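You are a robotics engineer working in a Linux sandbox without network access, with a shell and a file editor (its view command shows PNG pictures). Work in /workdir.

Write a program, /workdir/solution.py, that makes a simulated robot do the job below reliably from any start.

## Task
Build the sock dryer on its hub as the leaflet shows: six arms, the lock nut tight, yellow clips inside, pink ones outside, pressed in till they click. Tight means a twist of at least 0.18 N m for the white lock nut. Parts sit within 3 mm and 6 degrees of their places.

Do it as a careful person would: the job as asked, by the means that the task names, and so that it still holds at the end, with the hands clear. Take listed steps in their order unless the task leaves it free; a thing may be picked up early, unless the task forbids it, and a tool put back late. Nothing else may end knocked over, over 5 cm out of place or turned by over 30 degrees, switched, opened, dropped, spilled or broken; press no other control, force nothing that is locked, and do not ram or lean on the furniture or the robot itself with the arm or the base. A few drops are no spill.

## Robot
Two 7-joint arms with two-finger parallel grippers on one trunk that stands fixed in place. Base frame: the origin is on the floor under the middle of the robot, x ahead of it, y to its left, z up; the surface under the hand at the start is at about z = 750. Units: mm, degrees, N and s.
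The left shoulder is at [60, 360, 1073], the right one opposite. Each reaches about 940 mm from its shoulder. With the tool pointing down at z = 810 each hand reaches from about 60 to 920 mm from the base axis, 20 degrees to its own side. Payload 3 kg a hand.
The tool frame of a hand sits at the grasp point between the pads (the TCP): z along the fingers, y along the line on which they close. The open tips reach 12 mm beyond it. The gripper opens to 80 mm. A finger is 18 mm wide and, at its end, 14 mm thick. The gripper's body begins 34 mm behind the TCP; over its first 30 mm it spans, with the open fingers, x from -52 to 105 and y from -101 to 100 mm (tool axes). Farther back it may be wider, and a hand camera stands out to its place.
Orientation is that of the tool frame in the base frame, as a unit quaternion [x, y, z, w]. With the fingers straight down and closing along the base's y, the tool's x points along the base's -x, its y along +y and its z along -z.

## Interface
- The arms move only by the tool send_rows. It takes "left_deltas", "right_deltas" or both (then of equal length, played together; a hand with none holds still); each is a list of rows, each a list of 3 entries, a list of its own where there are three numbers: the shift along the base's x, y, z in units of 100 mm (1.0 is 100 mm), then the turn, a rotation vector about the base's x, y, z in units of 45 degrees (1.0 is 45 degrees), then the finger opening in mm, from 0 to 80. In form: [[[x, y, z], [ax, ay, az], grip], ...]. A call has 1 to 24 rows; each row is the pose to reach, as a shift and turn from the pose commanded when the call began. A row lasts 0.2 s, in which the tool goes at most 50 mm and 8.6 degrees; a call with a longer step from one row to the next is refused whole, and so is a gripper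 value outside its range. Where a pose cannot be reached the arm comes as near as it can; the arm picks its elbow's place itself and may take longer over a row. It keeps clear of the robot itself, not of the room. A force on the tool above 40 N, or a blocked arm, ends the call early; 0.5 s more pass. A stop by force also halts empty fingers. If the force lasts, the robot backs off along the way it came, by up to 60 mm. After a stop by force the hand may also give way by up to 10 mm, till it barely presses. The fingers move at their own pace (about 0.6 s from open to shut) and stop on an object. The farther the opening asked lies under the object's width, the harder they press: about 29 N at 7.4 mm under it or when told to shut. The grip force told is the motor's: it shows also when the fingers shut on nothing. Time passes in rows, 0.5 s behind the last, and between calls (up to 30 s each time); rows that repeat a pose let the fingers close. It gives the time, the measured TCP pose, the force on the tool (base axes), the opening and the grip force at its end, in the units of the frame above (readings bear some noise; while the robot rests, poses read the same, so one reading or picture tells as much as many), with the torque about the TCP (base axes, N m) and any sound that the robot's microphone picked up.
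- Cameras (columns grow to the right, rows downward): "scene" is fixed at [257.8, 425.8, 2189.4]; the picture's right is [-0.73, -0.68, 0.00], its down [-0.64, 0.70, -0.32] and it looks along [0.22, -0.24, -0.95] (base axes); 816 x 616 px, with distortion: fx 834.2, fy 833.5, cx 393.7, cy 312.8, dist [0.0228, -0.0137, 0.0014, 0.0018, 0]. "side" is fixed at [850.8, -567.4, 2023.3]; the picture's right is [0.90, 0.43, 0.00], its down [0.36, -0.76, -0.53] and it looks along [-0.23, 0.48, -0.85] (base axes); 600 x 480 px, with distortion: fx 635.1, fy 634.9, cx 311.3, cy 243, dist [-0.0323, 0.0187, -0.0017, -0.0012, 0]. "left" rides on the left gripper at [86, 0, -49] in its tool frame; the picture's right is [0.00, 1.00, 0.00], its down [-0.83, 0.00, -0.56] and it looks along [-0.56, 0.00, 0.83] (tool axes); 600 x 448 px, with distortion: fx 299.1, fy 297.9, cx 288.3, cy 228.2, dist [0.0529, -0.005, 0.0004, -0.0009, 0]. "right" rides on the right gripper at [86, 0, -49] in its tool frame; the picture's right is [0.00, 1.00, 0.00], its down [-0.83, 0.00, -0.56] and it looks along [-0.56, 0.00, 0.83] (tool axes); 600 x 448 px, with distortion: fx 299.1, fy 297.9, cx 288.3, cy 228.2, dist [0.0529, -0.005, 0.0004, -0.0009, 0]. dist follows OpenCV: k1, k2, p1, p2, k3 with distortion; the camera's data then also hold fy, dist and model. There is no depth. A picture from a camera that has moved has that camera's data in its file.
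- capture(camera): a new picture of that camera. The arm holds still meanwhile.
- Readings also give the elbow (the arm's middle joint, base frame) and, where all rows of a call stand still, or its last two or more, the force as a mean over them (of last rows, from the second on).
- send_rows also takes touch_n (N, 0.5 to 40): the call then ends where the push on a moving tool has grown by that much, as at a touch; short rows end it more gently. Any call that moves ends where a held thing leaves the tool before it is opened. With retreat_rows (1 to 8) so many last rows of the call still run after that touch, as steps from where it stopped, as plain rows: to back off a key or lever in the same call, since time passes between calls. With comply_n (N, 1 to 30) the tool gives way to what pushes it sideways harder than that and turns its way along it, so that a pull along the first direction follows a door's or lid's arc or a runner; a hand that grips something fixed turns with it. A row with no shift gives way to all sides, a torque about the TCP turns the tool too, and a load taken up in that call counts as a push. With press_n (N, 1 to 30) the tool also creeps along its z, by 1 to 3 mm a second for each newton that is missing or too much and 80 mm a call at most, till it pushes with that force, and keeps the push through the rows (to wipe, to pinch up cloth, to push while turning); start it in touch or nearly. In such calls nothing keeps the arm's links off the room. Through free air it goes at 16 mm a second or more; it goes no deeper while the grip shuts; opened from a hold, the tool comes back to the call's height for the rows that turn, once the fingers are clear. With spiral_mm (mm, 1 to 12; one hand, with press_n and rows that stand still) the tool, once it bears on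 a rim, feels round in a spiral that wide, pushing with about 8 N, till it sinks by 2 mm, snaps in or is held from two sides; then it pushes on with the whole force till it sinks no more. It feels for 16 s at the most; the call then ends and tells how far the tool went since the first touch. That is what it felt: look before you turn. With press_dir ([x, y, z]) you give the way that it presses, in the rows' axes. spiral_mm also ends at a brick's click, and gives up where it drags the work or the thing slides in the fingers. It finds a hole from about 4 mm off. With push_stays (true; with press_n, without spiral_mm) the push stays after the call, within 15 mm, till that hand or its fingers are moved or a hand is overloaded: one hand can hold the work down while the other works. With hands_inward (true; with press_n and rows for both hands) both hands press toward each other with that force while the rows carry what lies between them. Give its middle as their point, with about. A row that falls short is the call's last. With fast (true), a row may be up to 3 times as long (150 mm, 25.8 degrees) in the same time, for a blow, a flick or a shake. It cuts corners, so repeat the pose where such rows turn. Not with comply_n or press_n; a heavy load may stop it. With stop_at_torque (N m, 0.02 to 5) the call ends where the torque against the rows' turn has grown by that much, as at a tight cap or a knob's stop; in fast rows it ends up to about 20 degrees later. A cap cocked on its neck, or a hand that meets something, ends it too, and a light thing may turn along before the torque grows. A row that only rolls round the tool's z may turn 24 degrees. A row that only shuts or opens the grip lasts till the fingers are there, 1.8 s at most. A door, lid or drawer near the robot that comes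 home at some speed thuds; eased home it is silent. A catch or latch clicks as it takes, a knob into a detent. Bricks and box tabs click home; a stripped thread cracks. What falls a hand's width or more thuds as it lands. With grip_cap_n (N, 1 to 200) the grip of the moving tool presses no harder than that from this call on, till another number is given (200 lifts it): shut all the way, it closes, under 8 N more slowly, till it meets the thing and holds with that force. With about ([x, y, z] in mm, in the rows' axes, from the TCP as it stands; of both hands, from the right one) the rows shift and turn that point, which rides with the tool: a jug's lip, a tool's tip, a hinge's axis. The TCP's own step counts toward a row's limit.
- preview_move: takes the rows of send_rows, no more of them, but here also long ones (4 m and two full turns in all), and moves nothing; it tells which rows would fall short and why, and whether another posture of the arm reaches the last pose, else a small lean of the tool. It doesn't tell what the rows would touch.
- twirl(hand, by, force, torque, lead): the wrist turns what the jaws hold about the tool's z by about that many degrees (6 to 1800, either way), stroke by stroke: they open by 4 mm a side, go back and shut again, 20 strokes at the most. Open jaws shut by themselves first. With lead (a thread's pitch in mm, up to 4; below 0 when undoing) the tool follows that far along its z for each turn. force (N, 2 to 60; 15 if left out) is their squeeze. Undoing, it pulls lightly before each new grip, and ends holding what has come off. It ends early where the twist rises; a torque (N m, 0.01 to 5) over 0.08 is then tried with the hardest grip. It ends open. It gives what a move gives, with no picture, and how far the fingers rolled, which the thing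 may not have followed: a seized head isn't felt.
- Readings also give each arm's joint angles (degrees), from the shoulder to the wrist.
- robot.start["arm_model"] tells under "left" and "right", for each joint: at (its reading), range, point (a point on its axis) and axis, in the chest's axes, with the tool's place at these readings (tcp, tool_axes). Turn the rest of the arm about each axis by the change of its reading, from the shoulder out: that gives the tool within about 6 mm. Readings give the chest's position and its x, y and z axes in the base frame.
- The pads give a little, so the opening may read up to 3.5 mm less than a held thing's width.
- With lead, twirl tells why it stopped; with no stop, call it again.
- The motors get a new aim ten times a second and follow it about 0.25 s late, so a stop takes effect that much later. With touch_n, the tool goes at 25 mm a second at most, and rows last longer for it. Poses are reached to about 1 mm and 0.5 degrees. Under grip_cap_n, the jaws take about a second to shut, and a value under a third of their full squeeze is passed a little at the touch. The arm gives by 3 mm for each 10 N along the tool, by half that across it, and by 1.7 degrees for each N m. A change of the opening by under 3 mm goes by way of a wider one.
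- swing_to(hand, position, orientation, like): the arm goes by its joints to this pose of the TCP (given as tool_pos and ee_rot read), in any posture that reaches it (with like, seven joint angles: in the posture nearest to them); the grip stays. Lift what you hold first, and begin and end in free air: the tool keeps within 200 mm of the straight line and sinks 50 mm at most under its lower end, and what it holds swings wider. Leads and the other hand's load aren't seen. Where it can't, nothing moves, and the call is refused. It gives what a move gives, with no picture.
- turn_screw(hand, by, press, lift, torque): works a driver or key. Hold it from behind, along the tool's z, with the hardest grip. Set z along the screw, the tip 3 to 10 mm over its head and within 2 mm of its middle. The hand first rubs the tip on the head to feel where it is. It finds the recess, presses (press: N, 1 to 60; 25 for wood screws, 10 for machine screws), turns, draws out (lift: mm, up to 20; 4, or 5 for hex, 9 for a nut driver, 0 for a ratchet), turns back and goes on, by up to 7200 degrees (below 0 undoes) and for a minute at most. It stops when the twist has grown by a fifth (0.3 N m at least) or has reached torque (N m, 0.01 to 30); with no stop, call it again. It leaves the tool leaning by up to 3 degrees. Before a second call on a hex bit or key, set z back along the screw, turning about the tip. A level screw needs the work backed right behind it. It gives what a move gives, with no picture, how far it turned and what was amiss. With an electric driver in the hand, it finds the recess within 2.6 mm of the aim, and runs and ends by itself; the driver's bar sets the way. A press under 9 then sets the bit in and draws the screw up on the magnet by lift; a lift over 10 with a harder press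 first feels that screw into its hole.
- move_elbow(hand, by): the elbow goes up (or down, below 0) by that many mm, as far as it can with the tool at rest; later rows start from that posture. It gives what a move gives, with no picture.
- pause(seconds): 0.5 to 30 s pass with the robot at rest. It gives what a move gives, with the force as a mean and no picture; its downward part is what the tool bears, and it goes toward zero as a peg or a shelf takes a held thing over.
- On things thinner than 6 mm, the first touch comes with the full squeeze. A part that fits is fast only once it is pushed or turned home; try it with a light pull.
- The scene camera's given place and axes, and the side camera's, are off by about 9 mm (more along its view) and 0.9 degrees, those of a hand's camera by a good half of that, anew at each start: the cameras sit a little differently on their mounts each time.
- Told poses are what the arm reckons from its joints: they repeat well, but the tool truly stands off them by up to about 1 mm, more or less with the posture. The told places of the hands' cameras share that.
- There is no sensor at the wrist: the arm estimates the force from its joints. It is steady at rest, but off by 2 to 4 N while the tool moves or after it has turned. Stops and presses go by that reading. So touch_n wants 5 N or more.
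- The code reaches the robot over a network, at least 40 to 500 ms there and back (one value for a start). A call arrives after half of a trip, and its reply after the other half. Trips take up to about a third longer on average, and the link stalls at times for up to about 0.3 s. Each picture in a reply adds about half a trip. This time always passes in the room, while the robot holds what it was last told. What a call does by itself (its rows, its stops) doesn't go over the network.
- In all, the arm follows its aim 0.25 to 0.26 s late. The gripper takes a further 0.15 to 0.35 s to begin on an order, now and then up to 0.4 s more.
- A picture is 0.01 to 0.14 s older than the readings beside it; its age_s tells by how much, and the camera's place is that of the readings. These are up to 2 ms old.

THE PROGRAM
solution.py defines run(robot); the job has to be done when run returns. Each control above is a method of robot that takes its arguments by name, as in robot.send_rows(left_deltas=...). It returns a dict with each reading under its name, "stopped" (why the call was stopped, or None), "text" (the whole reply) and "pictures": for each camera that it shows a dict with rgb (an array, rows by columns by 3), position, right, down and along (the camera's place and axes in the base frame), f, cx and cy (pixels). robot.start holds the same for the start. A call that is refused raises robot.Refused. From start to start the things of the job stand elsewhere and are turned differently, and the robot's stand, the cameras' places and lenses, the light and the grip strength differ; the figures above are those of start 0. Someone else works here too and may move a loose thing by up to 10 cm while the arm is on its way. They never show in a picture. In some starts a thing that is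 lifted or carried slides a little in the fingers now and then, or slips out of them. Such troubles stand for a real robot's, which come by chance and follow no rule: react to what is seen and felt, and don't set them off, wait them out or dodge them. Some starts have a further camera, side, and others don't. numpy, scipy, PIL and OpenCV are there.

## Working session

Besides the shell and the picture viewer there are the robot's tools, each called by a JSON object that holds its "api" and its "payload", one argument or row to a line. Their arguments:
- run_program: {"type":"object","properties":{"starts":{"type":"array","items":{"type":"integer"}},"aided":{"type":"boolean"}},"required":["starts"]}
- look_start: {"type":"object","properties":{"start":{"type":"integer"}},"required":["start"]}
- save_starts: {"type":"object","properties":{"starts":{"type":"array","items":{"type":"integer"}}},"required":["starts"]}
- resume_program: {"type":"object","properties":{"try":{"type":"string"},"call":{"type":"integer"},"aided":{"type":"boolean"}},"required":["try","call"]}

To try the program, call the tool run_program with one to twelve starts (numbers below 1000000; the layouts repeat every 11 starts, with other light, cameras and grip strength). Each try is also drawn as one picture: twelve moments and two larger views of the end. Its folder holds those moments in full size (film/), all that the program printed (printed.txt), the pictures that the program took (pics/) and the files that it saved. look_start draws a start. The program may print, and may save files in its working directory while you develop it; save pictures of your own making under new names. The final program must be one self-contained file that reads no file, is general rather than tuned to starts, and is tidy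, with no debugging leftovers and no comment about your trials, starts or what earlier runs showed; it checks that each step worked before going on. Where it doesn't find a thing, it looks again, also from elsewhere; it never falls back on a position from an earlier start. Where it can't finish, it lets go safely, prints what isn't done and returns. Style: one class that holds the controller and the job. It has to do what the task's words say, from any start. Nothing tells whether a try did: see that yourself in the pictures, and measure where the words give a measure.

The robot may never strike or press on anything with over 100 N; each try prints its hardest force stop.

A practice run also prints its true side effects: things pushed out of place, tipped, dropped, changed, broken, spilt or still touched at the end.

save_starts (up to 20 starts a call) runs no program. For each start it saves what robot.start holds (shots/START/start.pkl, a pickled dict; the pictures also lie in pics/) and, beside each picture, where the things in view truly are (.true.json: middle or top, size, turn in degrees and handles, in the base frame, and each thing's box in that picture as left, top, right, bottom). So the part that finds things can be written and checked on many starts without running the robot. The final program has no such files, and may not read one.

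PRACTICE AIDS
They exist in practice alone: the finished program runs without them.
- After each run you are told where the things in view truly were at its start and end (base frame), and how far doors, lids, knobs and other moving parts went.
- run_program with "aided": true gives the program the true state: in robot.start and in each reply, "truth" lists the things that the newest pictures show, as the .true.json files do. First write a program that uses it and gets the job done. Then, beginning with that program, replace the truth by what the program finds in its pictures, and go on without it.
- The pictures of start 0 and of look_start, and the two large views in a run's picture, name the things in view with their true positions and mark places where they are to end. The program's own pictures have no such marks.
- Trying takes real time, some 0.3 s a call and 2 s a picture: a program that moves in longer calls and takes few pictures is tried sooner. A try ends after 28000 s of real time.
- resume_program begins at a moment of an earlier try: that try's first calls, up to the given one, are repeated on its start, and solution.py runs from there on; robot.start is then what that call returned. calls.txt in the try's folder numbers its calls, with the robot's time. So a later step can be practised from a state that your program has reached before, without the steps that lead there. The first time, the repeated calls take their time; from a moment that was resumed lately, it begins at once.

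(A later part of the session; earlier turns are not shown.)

```bash
cd /workdir && wc -l src/*.py dev/*.py && cat src/a_geom.py src/b_models.py
```

```text
   140 src/a_geom.py
   120 src/b_models.py
   332 src/c_vision.py
   129 src/d_kin.py
   694 src/e_job.py
    30 dev/ba0.py
    50 dev/base.py
     9 dev/build.py
    28 dev/cam.py
    21 dev/col.py
     9 dev/col2.py
    14 dev/ed.py
    59 dev/geo1.py
    48 dev/geo2.py
     3 dev/lay.py
    59 dev/lib.py
    30 dev/m1.py
    31 dev/m2.py
    14 dev/mont.py
     4 dev/pics.py
    55 dev/simplan.py
    19 dev/state.py
    13 dev/t1.py
    16 dev/t10.py
    21 dev/t2.py
    19 dev/t3.py
    16 dev/t4.py
     6 dev/t5.py
    23 dev/t6.py
    22 dev/t7.py
    13 dev/t8.py
    26 dev/t9.py
     7 dev/trk.py
    34 dev/wrap.py
    41 dev/x_nut.py
     2 dev/x_state.py
    18 dev/x_survey.py
  2175 total
"""Builds the sock dryer on its hub: six arms, the lock nut, six yellow clips, six pink clips.

Lengths are in mm and angles in degrees. A pose is a 4 x 4 matrix in the base frame. Every part is a
union of convex solids, which serves both to fit it to pictures and to keep the hands clear of it.
"""
from itertools import product
from types import SimpleNamespace

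import cv2
import numpy as np
from scipy.optimize import linear_sum_assignment
from scipy.spatial import ConvexHull, cKDTree
from scipy.spatial.transform import Rotation


# ---------------------------------------------------------------- poses

def shift(x=0.0, y=0.0, z=0.0):
    pose = np.eye(4)
    pose[:3, 3] = x, y, z
    return pose


def turn(axis, angle):
    i, j = {"x": (1, 2), "y": (2, 0), "z": (0, 1)}[axis]
    pose = np.eye(4)
    pose[i, i] = pose[j, j] = np.cos(np.radians(angle))
    pose[j, i] = np.sin(np.radians(angle))
    pose[i, j] = -pose[j, i]
    return pose


def from_vector(vector):
    """The pose of a shift and a rotation vector."""
    pose = shift(*vector[:3])
    pose[:3, :3] = cv2.Rodrigues(np.radians(np.asarray(vector[3:], float)))[0]
    return pose


def to_vector(pose):
    return np.r_[pose[:3, 3], Rotation.from_matrix(pose[:3, :3]).as_rotvec(degrees=True)]


def inverse(pose):
    return np.linalg.inv(pose)


def apply(pose, points):
    return np.asarray(points, float) @ pose[:3, :3].T + pose[:3, 3]


def unit(vectors):
    return vectors / np.maximum(np.linalg.norm(vectors, axis=-1, keepdims=True), 1e-9)


def wrap(angle, period=360.0):
    return (angle + period / 2) % period - period / 2


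def bearing(vector):
    return float(np.degrees(np.arctan2(vector[1], vector[0])))


def angle_between(a, b):
    return float(np.degrees(np.arccos(np.clip(unit(np.asarray(a, float)) @ unit(np.asarray(b, float)), -1, 1))))


def gap(a, b):
    """Distance and angle between two poses."""
    vector = to_vector(inverse(a) @ b)
    return np.linalg.norm(vector[:3]), np.linalg.norm(vector[3:])


# ---------------------------------------------------------------- shapes

def ring(radius, z, x=0.0, sides=24):
    angles = 2 * np.pi * (np.arange(sides) + 0.5) / sides
    radius *= 3 / (1 + 2 * np.cos(np.pi / sides))
    return np.c_[x + radius * np.cos(angles), radius * np.sin(angles), np.full(sides, z)]


def drum(radius, low, high, x=0.0, sides=24):
    return np.vstack([ring(radius, low, x, sides), ring(radius, high, x, sides)])


def box(xs, ys, zs):
    return np.array(list(product(xs, ys, zs)), float)


def make_shape(solids, rims=(), spacing=2.0):
    """Face planes and edge samples of convex solids. rims: (ring, side it is seen from) of holes."""
    planes, edges = [], []
    for number, corners in enumerate(solids):
        hull = ConvexHull(corners)
        planes.append(np.unique(hull.equations.round(6), axis=0))
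        for face, (triangle, others) in enumerate(zip(hull.simplices, hull.neighbors)):
            for k, other in enumerate(others):
                normals = hull.equations[[face, other], :3]
                if other > face and normals[0] @ normals[1] < 0.9999:
                    edges.append((*corners[np.delete(triangle, k)], *normals, number))
    for points, side in rims:
        edges += [(a, b, [0, 0, side], [0, 0, side], -1) for a, b in zip(points, np.roll(points, 1, 0))]
    rows = []
    for a, b, first, second, number in edges:
        count = max(1, round(np.linalg.norm(b - a) / spacing))
        rows += [np.r_[a + (b - a) * (k + 0.5) / count, unit(b - a), first, second, number] for k in range(count)]
    rows = np.array(rows)
    for number, faces in enumerate(planes):
        buried = (rows[:, :3] @ faces[:, :3].T + faces[:, 3]).max(1) < 0.45
        rows = rows[~buried | (rows[:, 12] == number) | (rows[:, 12] < 0)]
    cloud = rows[np.unique((rows[:, :3] / 4).round(), axis=0, return_index=True)[1], :3]
    return SimpleNamespace(solids=solids, planes=planes, cloud=cloud, points=rows[:, :3],
                           boxes=np.array([(corners.min(0), corners.max(0)) for corners in solids]),
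                           along=rows[:, 3:6], first=rows[:, 6:9], second=rows[:, 9:12],
                           sharp=(rows[:, 12] < 0) | ((rows[:, 6:9] * rows[:, 9:12]).sum(1) < 0.8))


def entry(faces, eye, points):
    """Where the sight lines to the points enter a solid, as a share of their length; infinite if they miss it."""
    slope = (points - eye) @ faces[:, :3].T
    slope[np.abs(slope) < 1e-9] = 1e-9
    cut = -(faces[:, :3] @ eye + faces[:, 3]) / slope
    enter, leave = np.where(slope < 0, cut, 0).max(1), np.where(slope > 0, cut, np.inf).min(1)
    return np.where(enter < leave, enter, np.inf)


def blocked(shape, eye, points, reach):
    """Whether the shape lies on the sight lines to the points, within reach times their length."""
    return np.min([entry(faces, eye, points) for faces in shape.planes], 0) < reach


def visible_edges(shape, eye):
    """The edge samples seen from eye (shape frame), and which of them lie on the outline."""
    sight = unit(eye - shape.points)
    first, second = (shape.first * sight).sum(1) > 0, (shape.second * sight).sum(1) > 0
    index = np.flatnonzero((first != second) | (first & second & shape.sharp))
    lifted = shape.points[index] + 0.3 * unit(shape.first[index] + shape.second[index])
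    seen = ~blocked(shape, eye, lifted, 1.0)
    return index[seen], ~blocked(shape, eye, lifted[seen], np.inf)


# ---------------------------------------------------------------- the kit and the hand

TABLE_Z = 750.0
FREE_Z = TABLE_Z + 320
JIG_HEIGHT, JIG_RADIUS, JIG_THICKNESS = 78.0, 157.0, 12.0
STUD_TOP, THREAD_LEAD, NUT_TORQUE = 31.7, 2.5, 0.34
ARM_RADIUS, PIN_RADIUS, ARM_TOP, ROOT_TOP = 85.0, 29.0, 15.5, 15.9
NUT_DRAG = 1.0  # how far the nut swings the arms about their pins as it is screwed down
HOLE_AT = {"yellow": 0.0, "pink": 52.0}
PEG_LENGTH, RACK_TOP = 9.0, 16.0
DOWN = turn("y", 180)
PAD = shift(z=3)
LIMB_RADIUS = 62.0
SIGHT = 520.0
DETOUR = 60.0
FLAT = (8, 8, 0.01, 0.01, 0.01, 25)
HANDS = {"left": 1, "right": -1}


def hub_shape(*stand):
    """The origin is on the top of the round stand; x runs along a slot."""
    outline = [(21.1, 2.0, 14.9), (41.5, 13.8, 14.9), (43.0, 8.0, 14.9)]
    outline += [(x, y, z) for x, y in ((19.4, 2.8), (40.7, 15.1), (43.0, 8.0)) for z in (3.9, 11.2)]
    wedge = [(x, side * y, z) for x, y, z in outline for side in (1, -1)]
    stud = np.vstack([drum(6.75, 3.9, STUD_TOP - 1.5), ring(5.45, STUD_TOP)])
    solids = [*stand, drum(44, 0, 3.9, sides=48), stud]
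    solids += [apply(turn("z", 30 + 60 * k), wedge) for k in range(6)]
    return make_shape(solids, [(apply(turn("z", 60 * k), ring(1.45, 13, 29, 8)), 1) for k in range(6)], 3.0)


def arm_shape():
    """The origin is under the inner hole; x points to the outer end."""
    solids = [box((-64, -39), (-7, 7), (3.9, ROOT_TOP)), box((-39, 52), (-7, 7), (0, ARM_TOP)),
              drum(10.45, 0, ARM_TOP), drum(10.45, 0, ARM_TOP, 52)]
    holes = [(2.8, 3.9, ROOT_TOP, -56), (3.2, 0, ARM_TOP, 0), (3.2, 0, ARM_TOP, 52)]
    return make_shape(solids, [(ring(radius, z, x, 16), side) for radius, low, high, x in holes
                               for z, side in ((low, -1), (high, 1))])


def clip_shape():
    """The origin is under the collar, the peg points down and the tails spread along x."""
    def slab(outline):
        return np.array([(x, y, z) for x, z in outline for y in (-6, 6)], float)

    tail = ((11.4, 7.5), (8.4, 7.5), (1, 28), (1, 29.5), (6.6, 29.5))
    solids = [slab([(side * x, z) for x, z in tail]) for side in (1, -1)]
    solids += [slab([(side * x, z) for x, z in ((6.6, 29.5), (6, 41.5), (3.4, 54)) for side in (1, -1)]),
               drum(6.5, 0, 2, sides=20), drum(1.8, 2, 29.5, sides=12),
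               np.vstack([drum(2.9, 3 - PEG_LENGTH, 0, sides=12), ring(1.8, -PEG_LENGTH, sides=12)])]
    return make_shape(solids, spacing=1.5)


def leaflet_face(across, up):
    """Points on the leaflet's sloping face. The origin is the middle of its foot."""
    return np.array([(0.49 * b, a, 0.87 * b) for a in across for b in up])


def patch(half, z, spacing):
    steps = np.arange(-half, half + 0.1, spacing)
    return box(steps, steps, [z])


def hand_boxes(opening):
    """Lower and upper corners, in the tool frame, of boxes round the fingers (six) and the hand."""
    finger = np.array([[(-9, 0, -6), (9, 14, 12)], [(-10, 8, -16), (10, 21, -6)], [(-11, 12, -34), (11, 26, -16)]])
    finger = finger + [0, opening / 2, 0]
    body = [[(-22, -102, -112), (22, 101, -34)], [(-52, -16, -82), (-22, 16, -49)],
            [(68, -16, -84), (106, 16, -49)], [(22, -6, -98), (75, 6, -68)], [(-46, -46, -260), (46, 46, -108)]]
    return np.concatenate([finger, np.sort(finger * [1, -1, 1], axis=1), body])


def site(point, yaw, width, cost=0, slack=16, skew=0, play=0, rolls=(), over=2.5, seats=True):
    """A place to grip a part, the fingers closing along yaw from slack more than its width.

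    The hand may come in askew by up to skew, or rolled; shutting it then turns the part, all but the play.
    The fingertips stay over what the part lies on. seats tells whether it can be mounted from this grip."""
    return SimpleNamespace(point=point, axis=turn("z", yaw)[:3, 0], width=width, cost=cost, slack=slack,
                           skews=range(-skew, skew + 1, 15), play=play, rolls=rolls, over=over, seats=seats)


HUB = hub_shape()
JIG = hub_shape(drum(JIG_RADIUS, -JIG_THICKNESS, 0, sides=96))
STAND = make_shape([drum(JIG_RADIUS, -JIG_THICKNESS, 0)], spacing=20.0)
CLIP = clip_shape()
LEAFLET = make_shape([np.vstack([box((0, 294), (-214, 214), [0]), leaflet_face((-214, 214), [304])])], spacing=8.0)
NUT = make_shape([drum(29, 0, 3.2, sides=48), drum(17.9, 3.2, 20.2, sides=36)])
ARM_SITES = [site((-24, 0, 11.7), 90, 14, skew=45), site((26, 0, 11.7), 90, 14, cost=15, skew=30),
             site((-50, 0, 11.7), 90, 14, cost=25, skew=60, seats=False),
             site((0, 0, 11.7), 90, 21, cost=30, skew=60, play=15, seats=False),
             site((52, 0, 11.7), 90, 21, cost=35, skew=45, play=15, seats=False)]
CLIP_SITES = [site((0, 0, 38 + higher), yaw, width, cost + 3 * higher, slack=10) for higher in (0, 5)
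              for yaw, width, cost in ((90, 12, 0), (0, 13, 15), (43, 17.5, 35), (137, 17.5, 35))]
NUT_SITES = [site((0, 0, 15), yaw, 36, slack=18, rolls=(-8, 8), over=3.5) for yaw in range(0, 180, 15)]
CLIP_TRAITS = dict(shape=CLIP, count=6, stands=RACK_TOP, middle=(0, 0, 27), size=(12, 12), yaws=(0, 60, 120),
                   sites=CLIP_SITES, alike=(0, 180), hover=17.0)
KINDS = {
    "arm": SimpleNamespace(name="arm", shape=arm_shape(), colour="teal", count=6, stands=0.0, middle=(-1, 0, 8),
                           size=(126, 15), yaws=(0, 180), sites=ARM_SITES, alike=(0,), hover=20.0),
    "nut": SimpleNamespace(name="lock nut", shape=NUT, colour="white", count=1, stands=0.0, middle=(0, 0, 8),
                           size=(50, 50), yaws=(0,), alike=range(0, 360, 30), hover=14.0,
                           sites=NUT_SITES),
    "yellow": SimpleNamespace(name="yellow clip", colour="yellow", **CLIP_TRAITS),
    "pink": SimpleNamespace(name="pink clip", colour="pink", **CLIP_TRAITS),
}


def make_seats():
    """The places of the parts in the leaflet's order, each relative to the hub or to the arm on another seat."""
    def seat(name, local, base=None):
        return SimpleNamespace(kind=KINDS[name], local=local, base=base, part=None, final=True, cost=0.0)

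    arms = [seat("arm", turn("z", angle) @ shift(ARM_RADIUS)) for angle in range(0, 360, 60)]
    clips = [seat(name, shift(along, 0, ARM_TOP), arm) for name, along in HOLE_AT.items() for arm in arms]
    return arms + [seat("nut", shift(z=STUD_TOP))] + clips


def swung(pose, angle):
    """An arm's pose, turned about its pin."""
    return pose @ shift(PIN_RADIUS - ARM_RADIUS) @ turn("z", angle) @ shift(ARM_RADIUS - PIN_RADIUS)
```

```bash
cd /workdir && cat src/c_vision.py src/d_kin.py
```

```text
# ---------------------------------------------------------------- pictures

def make_shot(picture, mount=None):
    """A picture with its camera. mount corrects the told pose of the camera."""
    told = shift(*picture["position"])
    left, _, right = np.linalg.svd(np.array([picture["right"], picture["down"], picture["along"]], float).T)
    told[:3, :3] = left @ right
    rgb = cv2.GaussianBlur(np.asarray(picture["rgb"], np.float32), (0, 0), 0.7)
    return SimpleNamespace(told=told, pose=told if mount is None else told @ mount, rgb=rgb, masks={},
                           focal=np.array([picture["f"], picture.get("fy", picture["f"])], float),
                           centre=np.array([picture["cx"], picture["cy"]], float),
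                           dist=np.r_[picture.get("dist", []), np.zeros(5)][:5],
                           hidden=np.zeros(rgb.shape[:2], np.uint8))


def project(shot, points):
    local = (np.asarray(points, float) - shot.pose[:3, 3]) @ shot.pose[:3, :3]
    depth = np.maximum(local[..., 2], 1e-3)
    x, y = np.clip(local[..., 0] / depth, -2, 2), np.clip(local[..., 1] / depth, -2, 2)
    k1, k2, p1, p2, k3 = shot.dist
    r = np.minimum(x * x + y * y, 2.5)
    gain = 1 + r * (k1 + r * (k2 + r * k3))
    bent = [x * gain + 2 * p1 * x * y + p2 * (r + 2 * x * x), y * gain + p1 * (r + 2 * y * y) + 2 * p2 * x * y]
    return np.stack(bent, -1) * shot.focal + shot.centre


def sample(image, pixels, outside=0):
    """The image at a list or a grid of pixels."""
    grid = np.asarray(pixels, np.float32)
    if grid.ndim == 2:
        return sample(image, grid[None], outside)[0] if len(grid) else np.zeros((0,) + image.shape[2:])
    return cv2.remap(image, grid, None, cv2.INTER_LINEAR, borderValue=outside)


def silhouette(shot, shape, pose, grow=0):
    mask = np.zeros(shot.hidden.shape, np.uint8)
    for corners in shape.solids:
        points = apply(pose, corners)
        ahead = (points - shot.pose[:3, 3]) @ shot.pose[:3, 2] > 5
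        if ahead.sum() > 2:
            hull = cv2.convexHull((project(shot, points[ahead]) * 8).astype(np.int32))
            cv2.fillConvexPoly(mask, hull, 1, shift=3)
    return cv2.dilate(mask, np.ones((2 * grow + 1,) * 2, np.uint8)) if grow else mask


def match_edges(shot, shape, pose, reach, colour=None):
    """Looks across each visible edge for its place in the picture, up to reach pixels away.

    With a colour it takes only the outline and looks for the end of that colour's mask."""
    index, outline = visible_edges(shape, apply(inverse(pose), shot.pose[:3, 3]))
    if colour:
        index = index[outline]
    points = apply(pose, shape.points[index])
    pixels = project(shot, points)
    keep = np.all((pixels > 6) & (pixels < np.array(shot.hidden.shape[::-1]) - 7), 1)
    keep &= sample(shot.hidden, pixels, 1) == 0
    index, points, pixels = index[keep], points[keep], pixels[keep]
    along = unit(project(shot, points + 0.2 * shape.along[index] @ pose[:3, :3].T) - pixels)
    across = along[:, ::-1] * [1, -1]
    outward = project(shot, points + 0.2 * (shape.first + shape.second)[index] @ pose[:3, :3].T) - pixels
    across[(across * outward).sum(1) < 0] *= -1
    found = SimpleNamespace(shot=shot, points=shape.points[index], across=across, pixels=pixels, weight=np.zeros(0))
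    if not len(index):
        return found
    steps = np.arange(-reach - 1.5, reach + 1.6, 0.5)
    grid = pixels[:, None] + steps[None, :, None] * across[:, None]
    image = shot.masks[colour] if colour else shot.rgb
    profile = sum(sample(image, grid + side * along[:, None]) for side in (-0.8, 0.8)) / 2
    slope = profile[:, :-2] - profile[:, 2:]
    slope = (slope[:, :-2] + 2 * slope[:, 1:-1] + slope[:, 2:]) / 4
    strength = np.maximum(slope, 0) * 60 if colour else np.linalg.norm(slope, axis=2)
    before, middle, after = strength[:, :-2], strength[:, 1:-1], strength[:, 2:]
    steps = steps[3:-3]
    merit = np.where((middle >= before) & (middle > after) & (middle > 3.5),
                     np.sqrt(middle) * np.exp(-0.5 * (steps / reach) ** 2), 0)
    at = np.arange(len(index)), merit.argmax(1)
    bend = np.minimum(before[at] - 2 * middle[at] + after[at], -1e-6)
    offset = steps[at[1]] + np.clip(0.25 * (before[at] - after[at]) / bend, -0.25, 0.25)
    found.pixels = pixels + offset[:, None] * across
    found.weight = np.where(merit[at] > 0, np.minimum(middle[at] / 15, 1), 0)
    return found


def misfit(found, pose):
    return ((project(found.shot, apply(pose, found.points)) - found.pixels) * found.across).sum(1)


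def improve(residuals, weight, guess, spread, scale, rounds=2):
    """Robust Gauss-Newton steps; spread is how far each unknown is expected to lie from zero."""
    prior = 1 / np.asarray(spread, float) ** 2
    for _ in range(rounds):
        error = residuals(guess)
        slopes = np.array([residuals(guess + step) - error for step in 0.01 * np.eye(len(guess))]) / 0.01
        weighted = slopes * weight / (1 + (error / scale) ** 2)
        guess = guess - np.linalg.solve(weighted @ slopes.T + np.diag(prior), weighted @ error + prior * guess)
    return guess


def fit(shots, shape, pose, frame, spread, colour=None, coarse=(), fine=(3, 2, 2)):
    """Moves a shape along and about the axes of frame till its edges lie on those of the pictures.

    Returns the pose and the share of its edges that the pictures confirm."""
    rest, change = inverse(frame) @ pose, np.zeros(6)
    for reach, mask in [(reach, colour) for reach in coarse] + [(reach, None) for reach in fine]:
        found = [match_edges(shot, shape, frame @ from_vector(change) @ rest, reach, mask) for shot in shots]
        weight = np.concatenate([each.weight for each in found])
        if len(weight) < 12:
            return pose, 0.0

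        def residuals(vector):
            moved = frame @ from_vector(vector) @ rest
            return np.concatenate([misfit(each, moved) for each in found])

        change = improve(residuals, weight, change, spread, reach / 3)
    agreement = np.exp(-0.5 * (residuals(change) / 0.8) ** 2) * (weight > 0)
    return frame @ from_vector(change) @ rest, float(agreement.mean())


def tints(shot):
    """Logarithms of red and of blue over green, which shade and exposure hardly change."""
    red, green, blue = np.log(shot.rgb + 3).transpose(2, 0, 1)
    return red - green, blue - green


def colour_cast(shot):
    """The camera's colour cast, told by the wood and by the bench's mat."""
    red, blue = tints(shot)
    lit = (shot.rgb[..., 1] > 40) & (shot.rgb.max(2) < 250)
    wood = lit & (red > 0.1) & (red < 0.4) & (blue < -0.22) & (blue > -0.65)
    mat = lit & (red < -0.55) & (np.abs(blue + 0.05) < 0.17)
    return np.array([np.median(red[wood]) - 0.225 if wood.sum() > 3000 else np.nan,
                     np.median(blue[mat]) + 0.035 if mat.sum() > 15000 else np.nan])


def add_masks(shot, cast, on_wood=False):
    """Sorts the pixels by colour. Where wood is known to be the background, any cool tint is teal."""
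    red, blue = (tint - offset for tint, offset in zip(tints(shot), cast))
    bright = shot.rgb.max(2)
    teal = (red < -0.5) & (blue > 0.025) & (bright > 20) | (red < -0.3) & (blue > 0.04) & (bright > 140)
    masks = {"wood": (red > 0.1) & (red < 0.45) & (blue < -0.2) & (blue > -0.7),
             "mat": (red < -0.25) & (blue < 0.025) & (blue > -0.2),
             "teal": teal & (blue < 0.22) | on_wood & (red < -0.22),
             "white": (np.abs(red) < 0.12) & (np.abs(blue) < 0.16) & (bright > 55),
             "yellow": (red > 0) & (red < 0.36) & (blue < -0.42 - 1.2 * red) & (blue < -0.6) & (bright > 25),
             "pink": (red > 0.36) & (blue > -0.08) & (bright > 30)}
    shot.masks = {name: mask.astype(np.float32) for name, mask in masks.items()}


def coverage(shot, shape, pose, colour):
    """Of a shape's silhouette: the share in view, the share of that in colour, and the colour round it."""
    pixels = project(shot, apply(pose, shape.points))
    in_view = float(np.mean(sample(shot.hidden, pixels, 1) == 0))
    if in_view == 0:
        return 0.0, 0.0, 1.0
    inside = silhouette(shot, shape, pose)
    around = cv2.dilate(inside, np.ones((9, 9), np.uint8)) - cv2.dilate(inside, np.ones((3, 3), np.uint8))
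    shares = [cv2.mean(shot.masks[colour], area & ~shot.hidden)[0] for area in (inside, around)]
    return in_view, *shares


def sight_lines(shot, pixels):
    matrix = np.array([[shot.focal[0], 0, shot.centre[0]], [0, shot.focal[1], shot.centre[1]], [0, 0, 1]])
    flat = cv2.undistortPoints(np.asarray(pixels, float).reshape(-1, 1, 2), matrix, shot.dist)[:, 0]
    return unit(np.c_[flat, np.ones(len(flat))]) @ shot.pose[:3, :3].T


def ground(shot, pixels, z):
    """Where the sight lines of pixels meet the level z, at most 2.5 m away."""
    rays = sight_lines(shot, pixels)
    length = np.minimum((z - shot.pose[2, 3]) / np.minimum(rays[:, 2], -1e-3), 2500)
    return shot.pose[:3, 3] + rays * length[:, None]


def shadow(shot, shape, pose):
    """The coarse silhouette of a large shape, which may reach behind the camera."""
    rows, columns = shot.hidden.shape
    pixels = np.stack(np.meshgrid(np.arange(1.5, columns, 4), np.arange(1.5, rows, 4)), -1)
    eye = apply(inverse(pose), shot.pose[:3, 3])
    mask = blocked(shape, eye, eye + sight_lines(shot, pixels) @ pose[:3, :3], np.inf).reshape(pixels.shape[:2])
    return cv2.dilate(cv2.resize(mask.astype(np.uint8), (columns, rows)), np.ones((5, 5), np.uint8))


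def vote(shots, colour, levels, low, high, size, cell=2.0, most=8):
    """Places between the corners low and high where, seen from above, a bar of this size has the colour.

    Returns (score, pose) pairs, the best first."""
    length, width = size
    half = int((length / 2 + 22) / cell) + 1
    xs, ys = (np.arange(a - half * cell, b + half * cell, cell) for a, b in zip(low[:2], high[:2]))
    grid = np.stack(np.meshgrid(xs, ys, [0.0], indexing="ij"), -1)[:, :, 0]
    evidence = np.zeros(grid.shape[:2] + (2,), np.float32)
    for shot, z in product(shots, levels):
        pixels = project(shot, grid + [0, 0, z])
        known = sample(shot.hidden, pixels, 1) == 0
        evidence += np.dstack([sample(shot.masks[colour], pixels) * known, known]) / len(levels)
    dx, dy = np.mgrid[-half:half + 1, -half:half + 1] * cell
    yaws = np.arange(0, 180, 7.5) if length > width else [0.0]
    scores = []
    for yaw in np.radians(yaws):
        along, across = dx * np.cos(yaw) + dy * np.sin(yaw), dy * np.cos(yaw) - dx * np.sin(yaw)
        distance = np.hypot(np.maximum(np.abs(along) - (length - width) / 2, 0), across) - width / 2
        shares = []
        for area in (distance < 0, (distance > 7) & (distance < 20)):
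            mean = cv2.filter2D(evidence, -1, (area / area.sum()).astype(np.float32), borderType=cv2.BORDER_CONSTANT)
            shares.append(mean[..., 0] / np.maximum(mean[..., 1] + 0.05, 0.6))
        scores.append(shares[0] - shares[1])
    best, which = np.max(scores, 0), np.argmax(scores, 0)
    places = []
    while len(places) < most and best.max() > 0.3:
        at = np.unravel_index(best.argmax(), best.shape)
        pose = shift(*grid[at][:2], np.mean(levels)) @ turn("z", yaws[which[at]])
        places.append((float(best[at]), pose))
        local = apply(inverse(pose), grid)
        best[np.hypot(np.maximum(np.abs(local[..., 0]) - 0.6 * (length - width), 0), local[..., 1]) < width + 8] = 0
    return places


def slot_yaw(shot, centre):
    """The direction of one of the hub's slots, which are darker than the wedges between them."""
    angles = np.radians(np.arange(0, 360, 2.0))
    circle = np.c_[np.cos(angles), np.sin(angles), np.zeros(len(angles))]
    brightness = sum(sample(shot.rgb, project(shot, centre + radius * circle))[:, 2] for radius in (26, 30, 34, 38))
    return np.degrees(np.angle(-(brightness * np.exp(6j * angles)).sum())) / 6


def find_leaflet(shots, jig):
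    """The leaflet's pose: white along the border of its face, the mat before and beside its foot."""
    paper = np.vstack([leaflet_face(np.linspace(-200, 200, 11), (8, 25)), leaflet_face((-203, 203), (50, 90, 140))])
    mat = np.vstack([box((-10, -25), np.linspace(-200, 200, 11), [0]), box((-2, 5, 12), (-232, 232), [0])])
    yaw, out, aside, best = 0.0, 290.0, 0.0, 0.0
    foot = shift(*jig[:3, 3]) @ shift(z=-JIG_HEIGHT)
    for yaws, outs, asides in ((np.arange(-48, 49, 4), np.arange(-130, 131, 10), np.arange(-240, 241, 20)),
                               (np.arange(-4, 4.1, 1), np.arange(-12, 13, 3), np.arange(-40, 41, 5))):
        offsets = box(out + outs, aside + asides, [0])
        for angle in yaw + yaws:
            score = 0
            for colour, points in (("white", paper), ("mat", mat)):
                places = apply(foot @ turn("z", angle), offsets[:, None] + points)
                votes = seen = 0
                for shot in shots:
                    pixels = project(shot, places)
                    known = sample(shot.hidden, pixels, 1) == 0
                    votes, seen = votes + known * (2 * sample(shot.masks[colour], pixels) - 1), seen + known
                score = score + (votes / np.maximum(seen, 1)).mean(1) / 2
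            if score.max() > best:
                best, yaw, (out, aside, _) = score.max(), angle, offsets[score.argmax()]
    return foot @ turn("z", yaw) @ shift(out, aside), float(best)



def stand_places(shots):
    """Places where the pictures show a wooden disc with the mat round it, the likeliest first."""
    level = TABLE_Z + JIG_HEIGHT
    plain = [SimpleNamespace(**{**vars(shot), "hidden": (shot.masks["wood"] + shot.masks["mat"] == 0).astype(np.uint8)})
             for shot in shots]
    places = []
    for score, pose in vote(plain, "wood", [level], (300, -350), (850, 350), (305, 305), 5, 4):
        around = apply(pose, ring(JIG_RADIUS + 30, 0, sides=72))
        mat = np.max([sample(shot.masks["mat"], project(shot, around)) for shot in shots], 0).mean()
        if mat > 0.3:
            places.append((score + mat, pose[:3, 3]))
    return [place for _, place in sorted(places, key=lambda each: -each[0])]


def find_hub(shot, near, spread):
    """The pose of the stand with the hub as one picture shows it, or None."""
    for _, pose in vote([shot], "white", [near[2] + 10], near - spread, near + spread, (84, 84), 1.5, 2):
        pose = shift(z=-10) @ pose @ turn("z", slot_yaw(shot, pose[:3, 3] + [0, 0, 4]))
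        pose, _ = fit([shot], HUB, pose, pose, (5, 5, 5, 0.1, 0.1, 5), fine=(6, 4, 2))
        pose, agreement = fit([shot], JIG, pose, pose, (5, 5, 5, 0.7, 0.7, 5), fine=(6, 4, 2, 2))
        if agreement > 0.62:
            return pose
    return None


def told_mount(tools, cameras):
    """Where the robot reckons the camera on the hand, and by how much its told places stand off that."""
    tools, cameras = np.array(tools), np.array(cameras)
    terms = np.vstack([np.c_[tool[:3, :3], np.eye(3)] for tool in tools] + [0.2 * np.eye(6)[3:]])
    solution = np.linalg.lstsq(terms, np.r_[(cameras - tools)[:, :3, 3].ravel(), 0, 0, 0], rcond=None)[0]
    mount = shift(*solution[:3])
    mount[:3, :3] = Rotation.from_matrix((inverse(tools) @ cameras)[:, :3, :3]).mean().as_matrix()
    return mount, solution[3:]


def true_mount(found, correction, jig):
    """The camera's offset from its told pose, and the stand's pose, from edges found in several pictures."""
    def posed(vector):
        for each, sag in zip(found, vector[12:].reshape(-1, 3)):
            each.shot.pose = shift(*sag) @ correction @ each.shot.told @ from_vector(vector[:6])
        return jig @ from_vector(vector[6:12])

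    def residuals(vector):
        pose = posed(vector)
        return np.concatenate([misfit(each, pose) for each in found])

    spread = [5, 5, 5, 0.6, 0.6, 0.6, 30, 30, 0.1, 0.02, 0.02, 10] + [0.06] * 3 * len(found)
    guess = np.zeros(len(spread))
    for scale in (30, 1, 0.6):
        guess = improve(residuals, np.concatenate([each.weight for each in found]), guess, spread, scale, 3)
        found = [match_edges(each.shot, JIG, posed(guess), 2) for each in found]
    return from_vector(guess[:6]), jig @ shift(*guess[6:9]) @ turn("z", guess[11])


def refit(shot, kind, guesses, spread, frame=None, coarse=(8, 5, 3)):
    """The best fit of a part from several first guesses: its pose, and a score from 0 to 1."""
    best = guesses[0], 0.0
    for guess in guesses:
        about = shift(*apply(guess, kind.middle)) if frame is None else frame
        pose, agreement = fit([shot], kind.shape, guess, about, spread, kind.colour, coarse, (2, 2))
        score = agreement * coverage(shot, kind.shape, pose, kind.colour)[1]
        if score > best[1]:
            best = pose, score
    return best


def guess_poses(shot, kind, floor, unexplained):
    """For each place where the unexplained colour suggests a part on this floor, the poses to try."""
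    _, labels, stats, _ = cv2.connectedComponentsWithStats(unexplained)
    for label in 1 + np.flatnonzero((stats[1:, 4] > 60) & (stats[1:, 4] < 60000)):
        pixels = np.argwhere(labels == label)[::5, ::-1]
        points = ground(shot, pixels, floor + kind.stands + kind.middle[2])
        distance = np.median(np.linalg.norm(points - shot.pose[:3, 3], axis=1))
        if distance > SIGHT or stats[label, 4] * (distance / shot.focal[0]) ** 2 < 0.4 * np.prod(kind.size):
            continue
        levels = floor + kind.stands + kind.middle[2] * np.array([0.3, 0.8, 1.3, 1.8])
        low, high = np.percentile(points, [1, 99], axis=0)
        if max(high - low) < 400:
            for _, place in vote([shot], kind.colour, levels, low, high, kind.size, most=2 * kind.count):
                yield [shift(*place[:2, 3], floor + kind.stands) @ turn("z", bearing(place[:, 0]) + yaw)
                       for yaw in kind.yaws]

# ---------------------------------------------------------------- the robot's arms

def make_chain(start, hand):
    model = start["arm_model"][hand]
    chest, tool = shift(*start["chest position"]), shift(*model["tcp"])
    chest[:3, :3], tool[:3, :3] = np.transpose(start["chest axes"]), np.transpose(model["tool_axes"])
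    return SimpleNamespace(at=np.array(model["at"]), limits=np.array(model["range"]), tool=chest @ tool,
                           points=apply(chest, model["point"]), axes=unit(model["axis"] @ chest[:3, :3].T))


def forward(chain, joints):
    """Tool axes, tool place, joint places and joint axes for each row of joint angles."""
    rotation, offset = np.tile(np.eye(3), (len(joints), 1, 1)), np.zeros((len(joints), 3))
    points, axes = [], []
    for point, axis, angles in zip(chain.points, chain.axes, np.radians(joints - chain.at).T):
        points.append(rotation @ point + offset)
        axes.append(rotation @ axis)
        cross, angles = np.cross(np.eye(3), axis), angles[:, None, None]
        rotation = rotation @ (np.eye(3) + np.sin(angles) * cross + (1 - np.cos(angles)) * (cross @ cross))
        offset = points[-1] - rotation @ point
    return rotation @ chain.tool[:3, :3], rotation @ chain.tool[:3, 3] + offset, np.stack(points, 1), np.stack(axes, 1)


def heading(pose):
    """The turn about the vertical of a tool that points more or less down."""
    return np.degrees(np.arctan2(-pose[..., 1, 0] - pose[..., 0, 1], pose[..., 1, 1] - pose[..., 0, 0]))


def postures(chain, poses, spare=1.0):
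    """Joint angles for tool poses, elbow up, and which of them are reached with room to spare."""
    poses = np.array(poses)
    low = chain.limits[:, 0] + [5, 5, 5, 28, 5, 5, 5] + spare * np.array([5, 5, 5, 16, 5, 8, 18])
    high = chain.limits[:, 1] - 5 - spare * np.array([5, 5, 5, 3, 5, 8, 18])
    sense, middle = np.sign(chain.axes[0, 2]), chain.limits[6].mean()
    wrist = poses[:, :3, 3] - 200 * poses[:, :3, 2] - chain.points[0]
    around = np.degrees(np.arctan2(wrist[:, 1], wrist[:, 0]))
    joints = np.tile([0.0, 25, 0, 105, 0, 50, 0], (len(poses), 1))
    joints[:, 0], joints[:, 6] = sense * around, middle + wrap(sense * (around - heading(poses)) - middle)
    for step in range(24):
        axes, place, points, directions = forward(chain, joints)
        twist = np.cross(axes, poses[:, :3, :3], axis=1).sum(2) / 2
        error = np.c_[(poses[:, :3, 3] - place) / 300, twist]
        slopes = np.concatenate([np.cross(directions, place[:, None] - points) / 300, directions], 2)
        pull = np.diag([0, 0, 0.05 if step < 14 else 0, 0, 0, 0, 0])
        change = np.linalg.solve(slopes @ slopes.transpose(0, 2, 1) + pull + 0.002 * np.eye(7),
                                 slopes @ error[..., None] - (np.radians(joints) @ pull)[..., None])[..., 0]
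        change /= np.maximum(np.abs(change).max(1, keepdims=True) / 0.4, 1)
        joints = np.clip(joints + np.degrees(change), low, high)
    aligned = np.einsum("nij,nij->n", axes, poses[:, :3, :3]) > 2.99
    return joints, aligned & (np.linalg.norm(error, axis=1) < 0.002) & (np.abs(joints[:, 2]) < 25)


def between(a, b, share, yaw=None):
    """A pose part of the way from a to b; with yaw, the tool turns that far about the vertical."""
    spin = yaw or 0.0
    lean = to_vector(inverse(turn("z", spin) @ a) @ b)[3:]
    pose = turn("z", spin * share) @ a @ from_vector(np.r_[0, 0, 0, lean * share])
    pose[:3, 3] = a[:3, 3] + (b[:3, 3] - a[:3, 3]) * share
    return pose


def box_distance(points, boxes):
    """The least distance from points to boxes; below zero if one lies inside."""
    if not len(points):
        return np.inf
    beyond = np.maximum(boxes[:, :1] - points, points - boxes[:, 1:])
    return float((np.linalg.norm(np.maximum(beyond, 0), axis=2) + np.minimum(beyond.max(2), 0)).min())



def box_corners(boxes):
    """The eight corners of each box."""
    return boxes[:, :1] + box((0, 1), (0, 1), (0, 1)) * (boxes[:, 1:] - boxes[:, :1])


def shares(distance, angle, pace=45.0):
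    """How much of a move is done after each row; a longer one begins and ends at half speed."""
    count = int(np.ceil(max(distance / pace, angle / 7.4)))
    return np.r_[(np.arange(count) + 0.5) / count, 1] if count > 1 else [1.0]


def within_reach(chain, pose):
    """The pose, drawn toward the shoulder till the arm need not be stretched for it."""
    _, shoulder, _, elbow, _, wrist, flange = chain.points
    span = np.linalg.norm(elbow - shoulder) + np.linalg.norm(wrist - elbow) - 8
    for _ in range(3):
        out = apply(pose, (0, 0, (wrist - chain.tool[:3, 3]) @ chain.tool[:3, 2])) - shoulder
        along = out @ pose[:3, 2]
        across = np.linalg.norm(out - along * pose[:3, 2]) - np.linalg.norm(np.cross(flange - wrist, chain.axes[6]))
        pose = shift(*-max(np.hypot(along, across) - span, 0) * unit(out[:2])) @ pose
    return pose


def limb_centres(chain, joints):
    """Centres of balls of LIMB_RADIUS that cover the wrist and the forearm."""
    _, _, points, axes = forward(chain, joints)
    wrist, back = points[:, 5], unit(points[:, 3] - points[:, 5])
    return np.stack([wrist + along * back + aside * axes[:, 5]
                     for along, aside in ((0, 0), (0, 65), (0, -65), (90, 65), (90, -65), (180, 0), (270, 0))], 1)


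def grasps(kind, pose, floor, plain=False):
    """The ways to grip a part that lies at this pose; with plain, only the easy ones.

    Each has the tool's pose, the way out from it, and hold: the part's pose in the shut hand."""
    pitches = (0, 12, -12, 24, -24) + (() if plain else (34, -34, 44, -44))
    for place, sign in product(kind.sites, (1, -1)):
        closing = sign * pose[:3, :3] @ place.axis
        if abs(closing[2]) > 0.55 or (plain and place.cost):
            continue
        down = unit(closing[2] * closing - [0, 0, 1])
        centre, level = shift(*apply(pose, place.point)), np.eye(4)
        level[:3, :3] = np.c_[np.cross(closing, down), closing, down]
        twists = [(0, 0)] if plain else [(skew, 0) for skew in place.skews] + [(0, roll) for roll in place.rolls]
        for pitch, (skew, roll) in product(pitches, twists):
            slant, askew = np.radians(np.abs([pitch, skew]))
            opening = min(80, (place.width + place.slack) / np.cos(askew) + (24 - place.play) * np.tan(askew))
            square = level @ turn("y", pitch) @ inverse(PAD)
            tool = level @ turn("x", roll) @ inverse(level) @ square
            lowest = apply(centre @ tool, box((-9, 9), (-opening / 2 - 14, opening / 2 + 14), [12]))[:, 2].min()
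            raised = centre @ shift(z=max(9 * (np.cos(slant) + np.sin(slant) - 1), floor + place.over - lowest))
            shut = raised @ turn("z", np.clip(skew, -place.play, place.play)) @ square
            tool = raised @ turn("z", skew) @ tool
            yield SimpleNamespace(pose=tool, hold=inverse(shut) @ pose, opening=opening, site=place, skew=skew,
                                  way=-40 * tool[:3, 2],
                                  seats=place.seats and not roll and not (kind is KINDS["nut"] and pitch),
                                  cost=place.cost + 0.4 * abs(pitch) + 0.012 * pitch ** 2 + 1.2 * abs(skew)
                                  + 4 * abs(roll))
```

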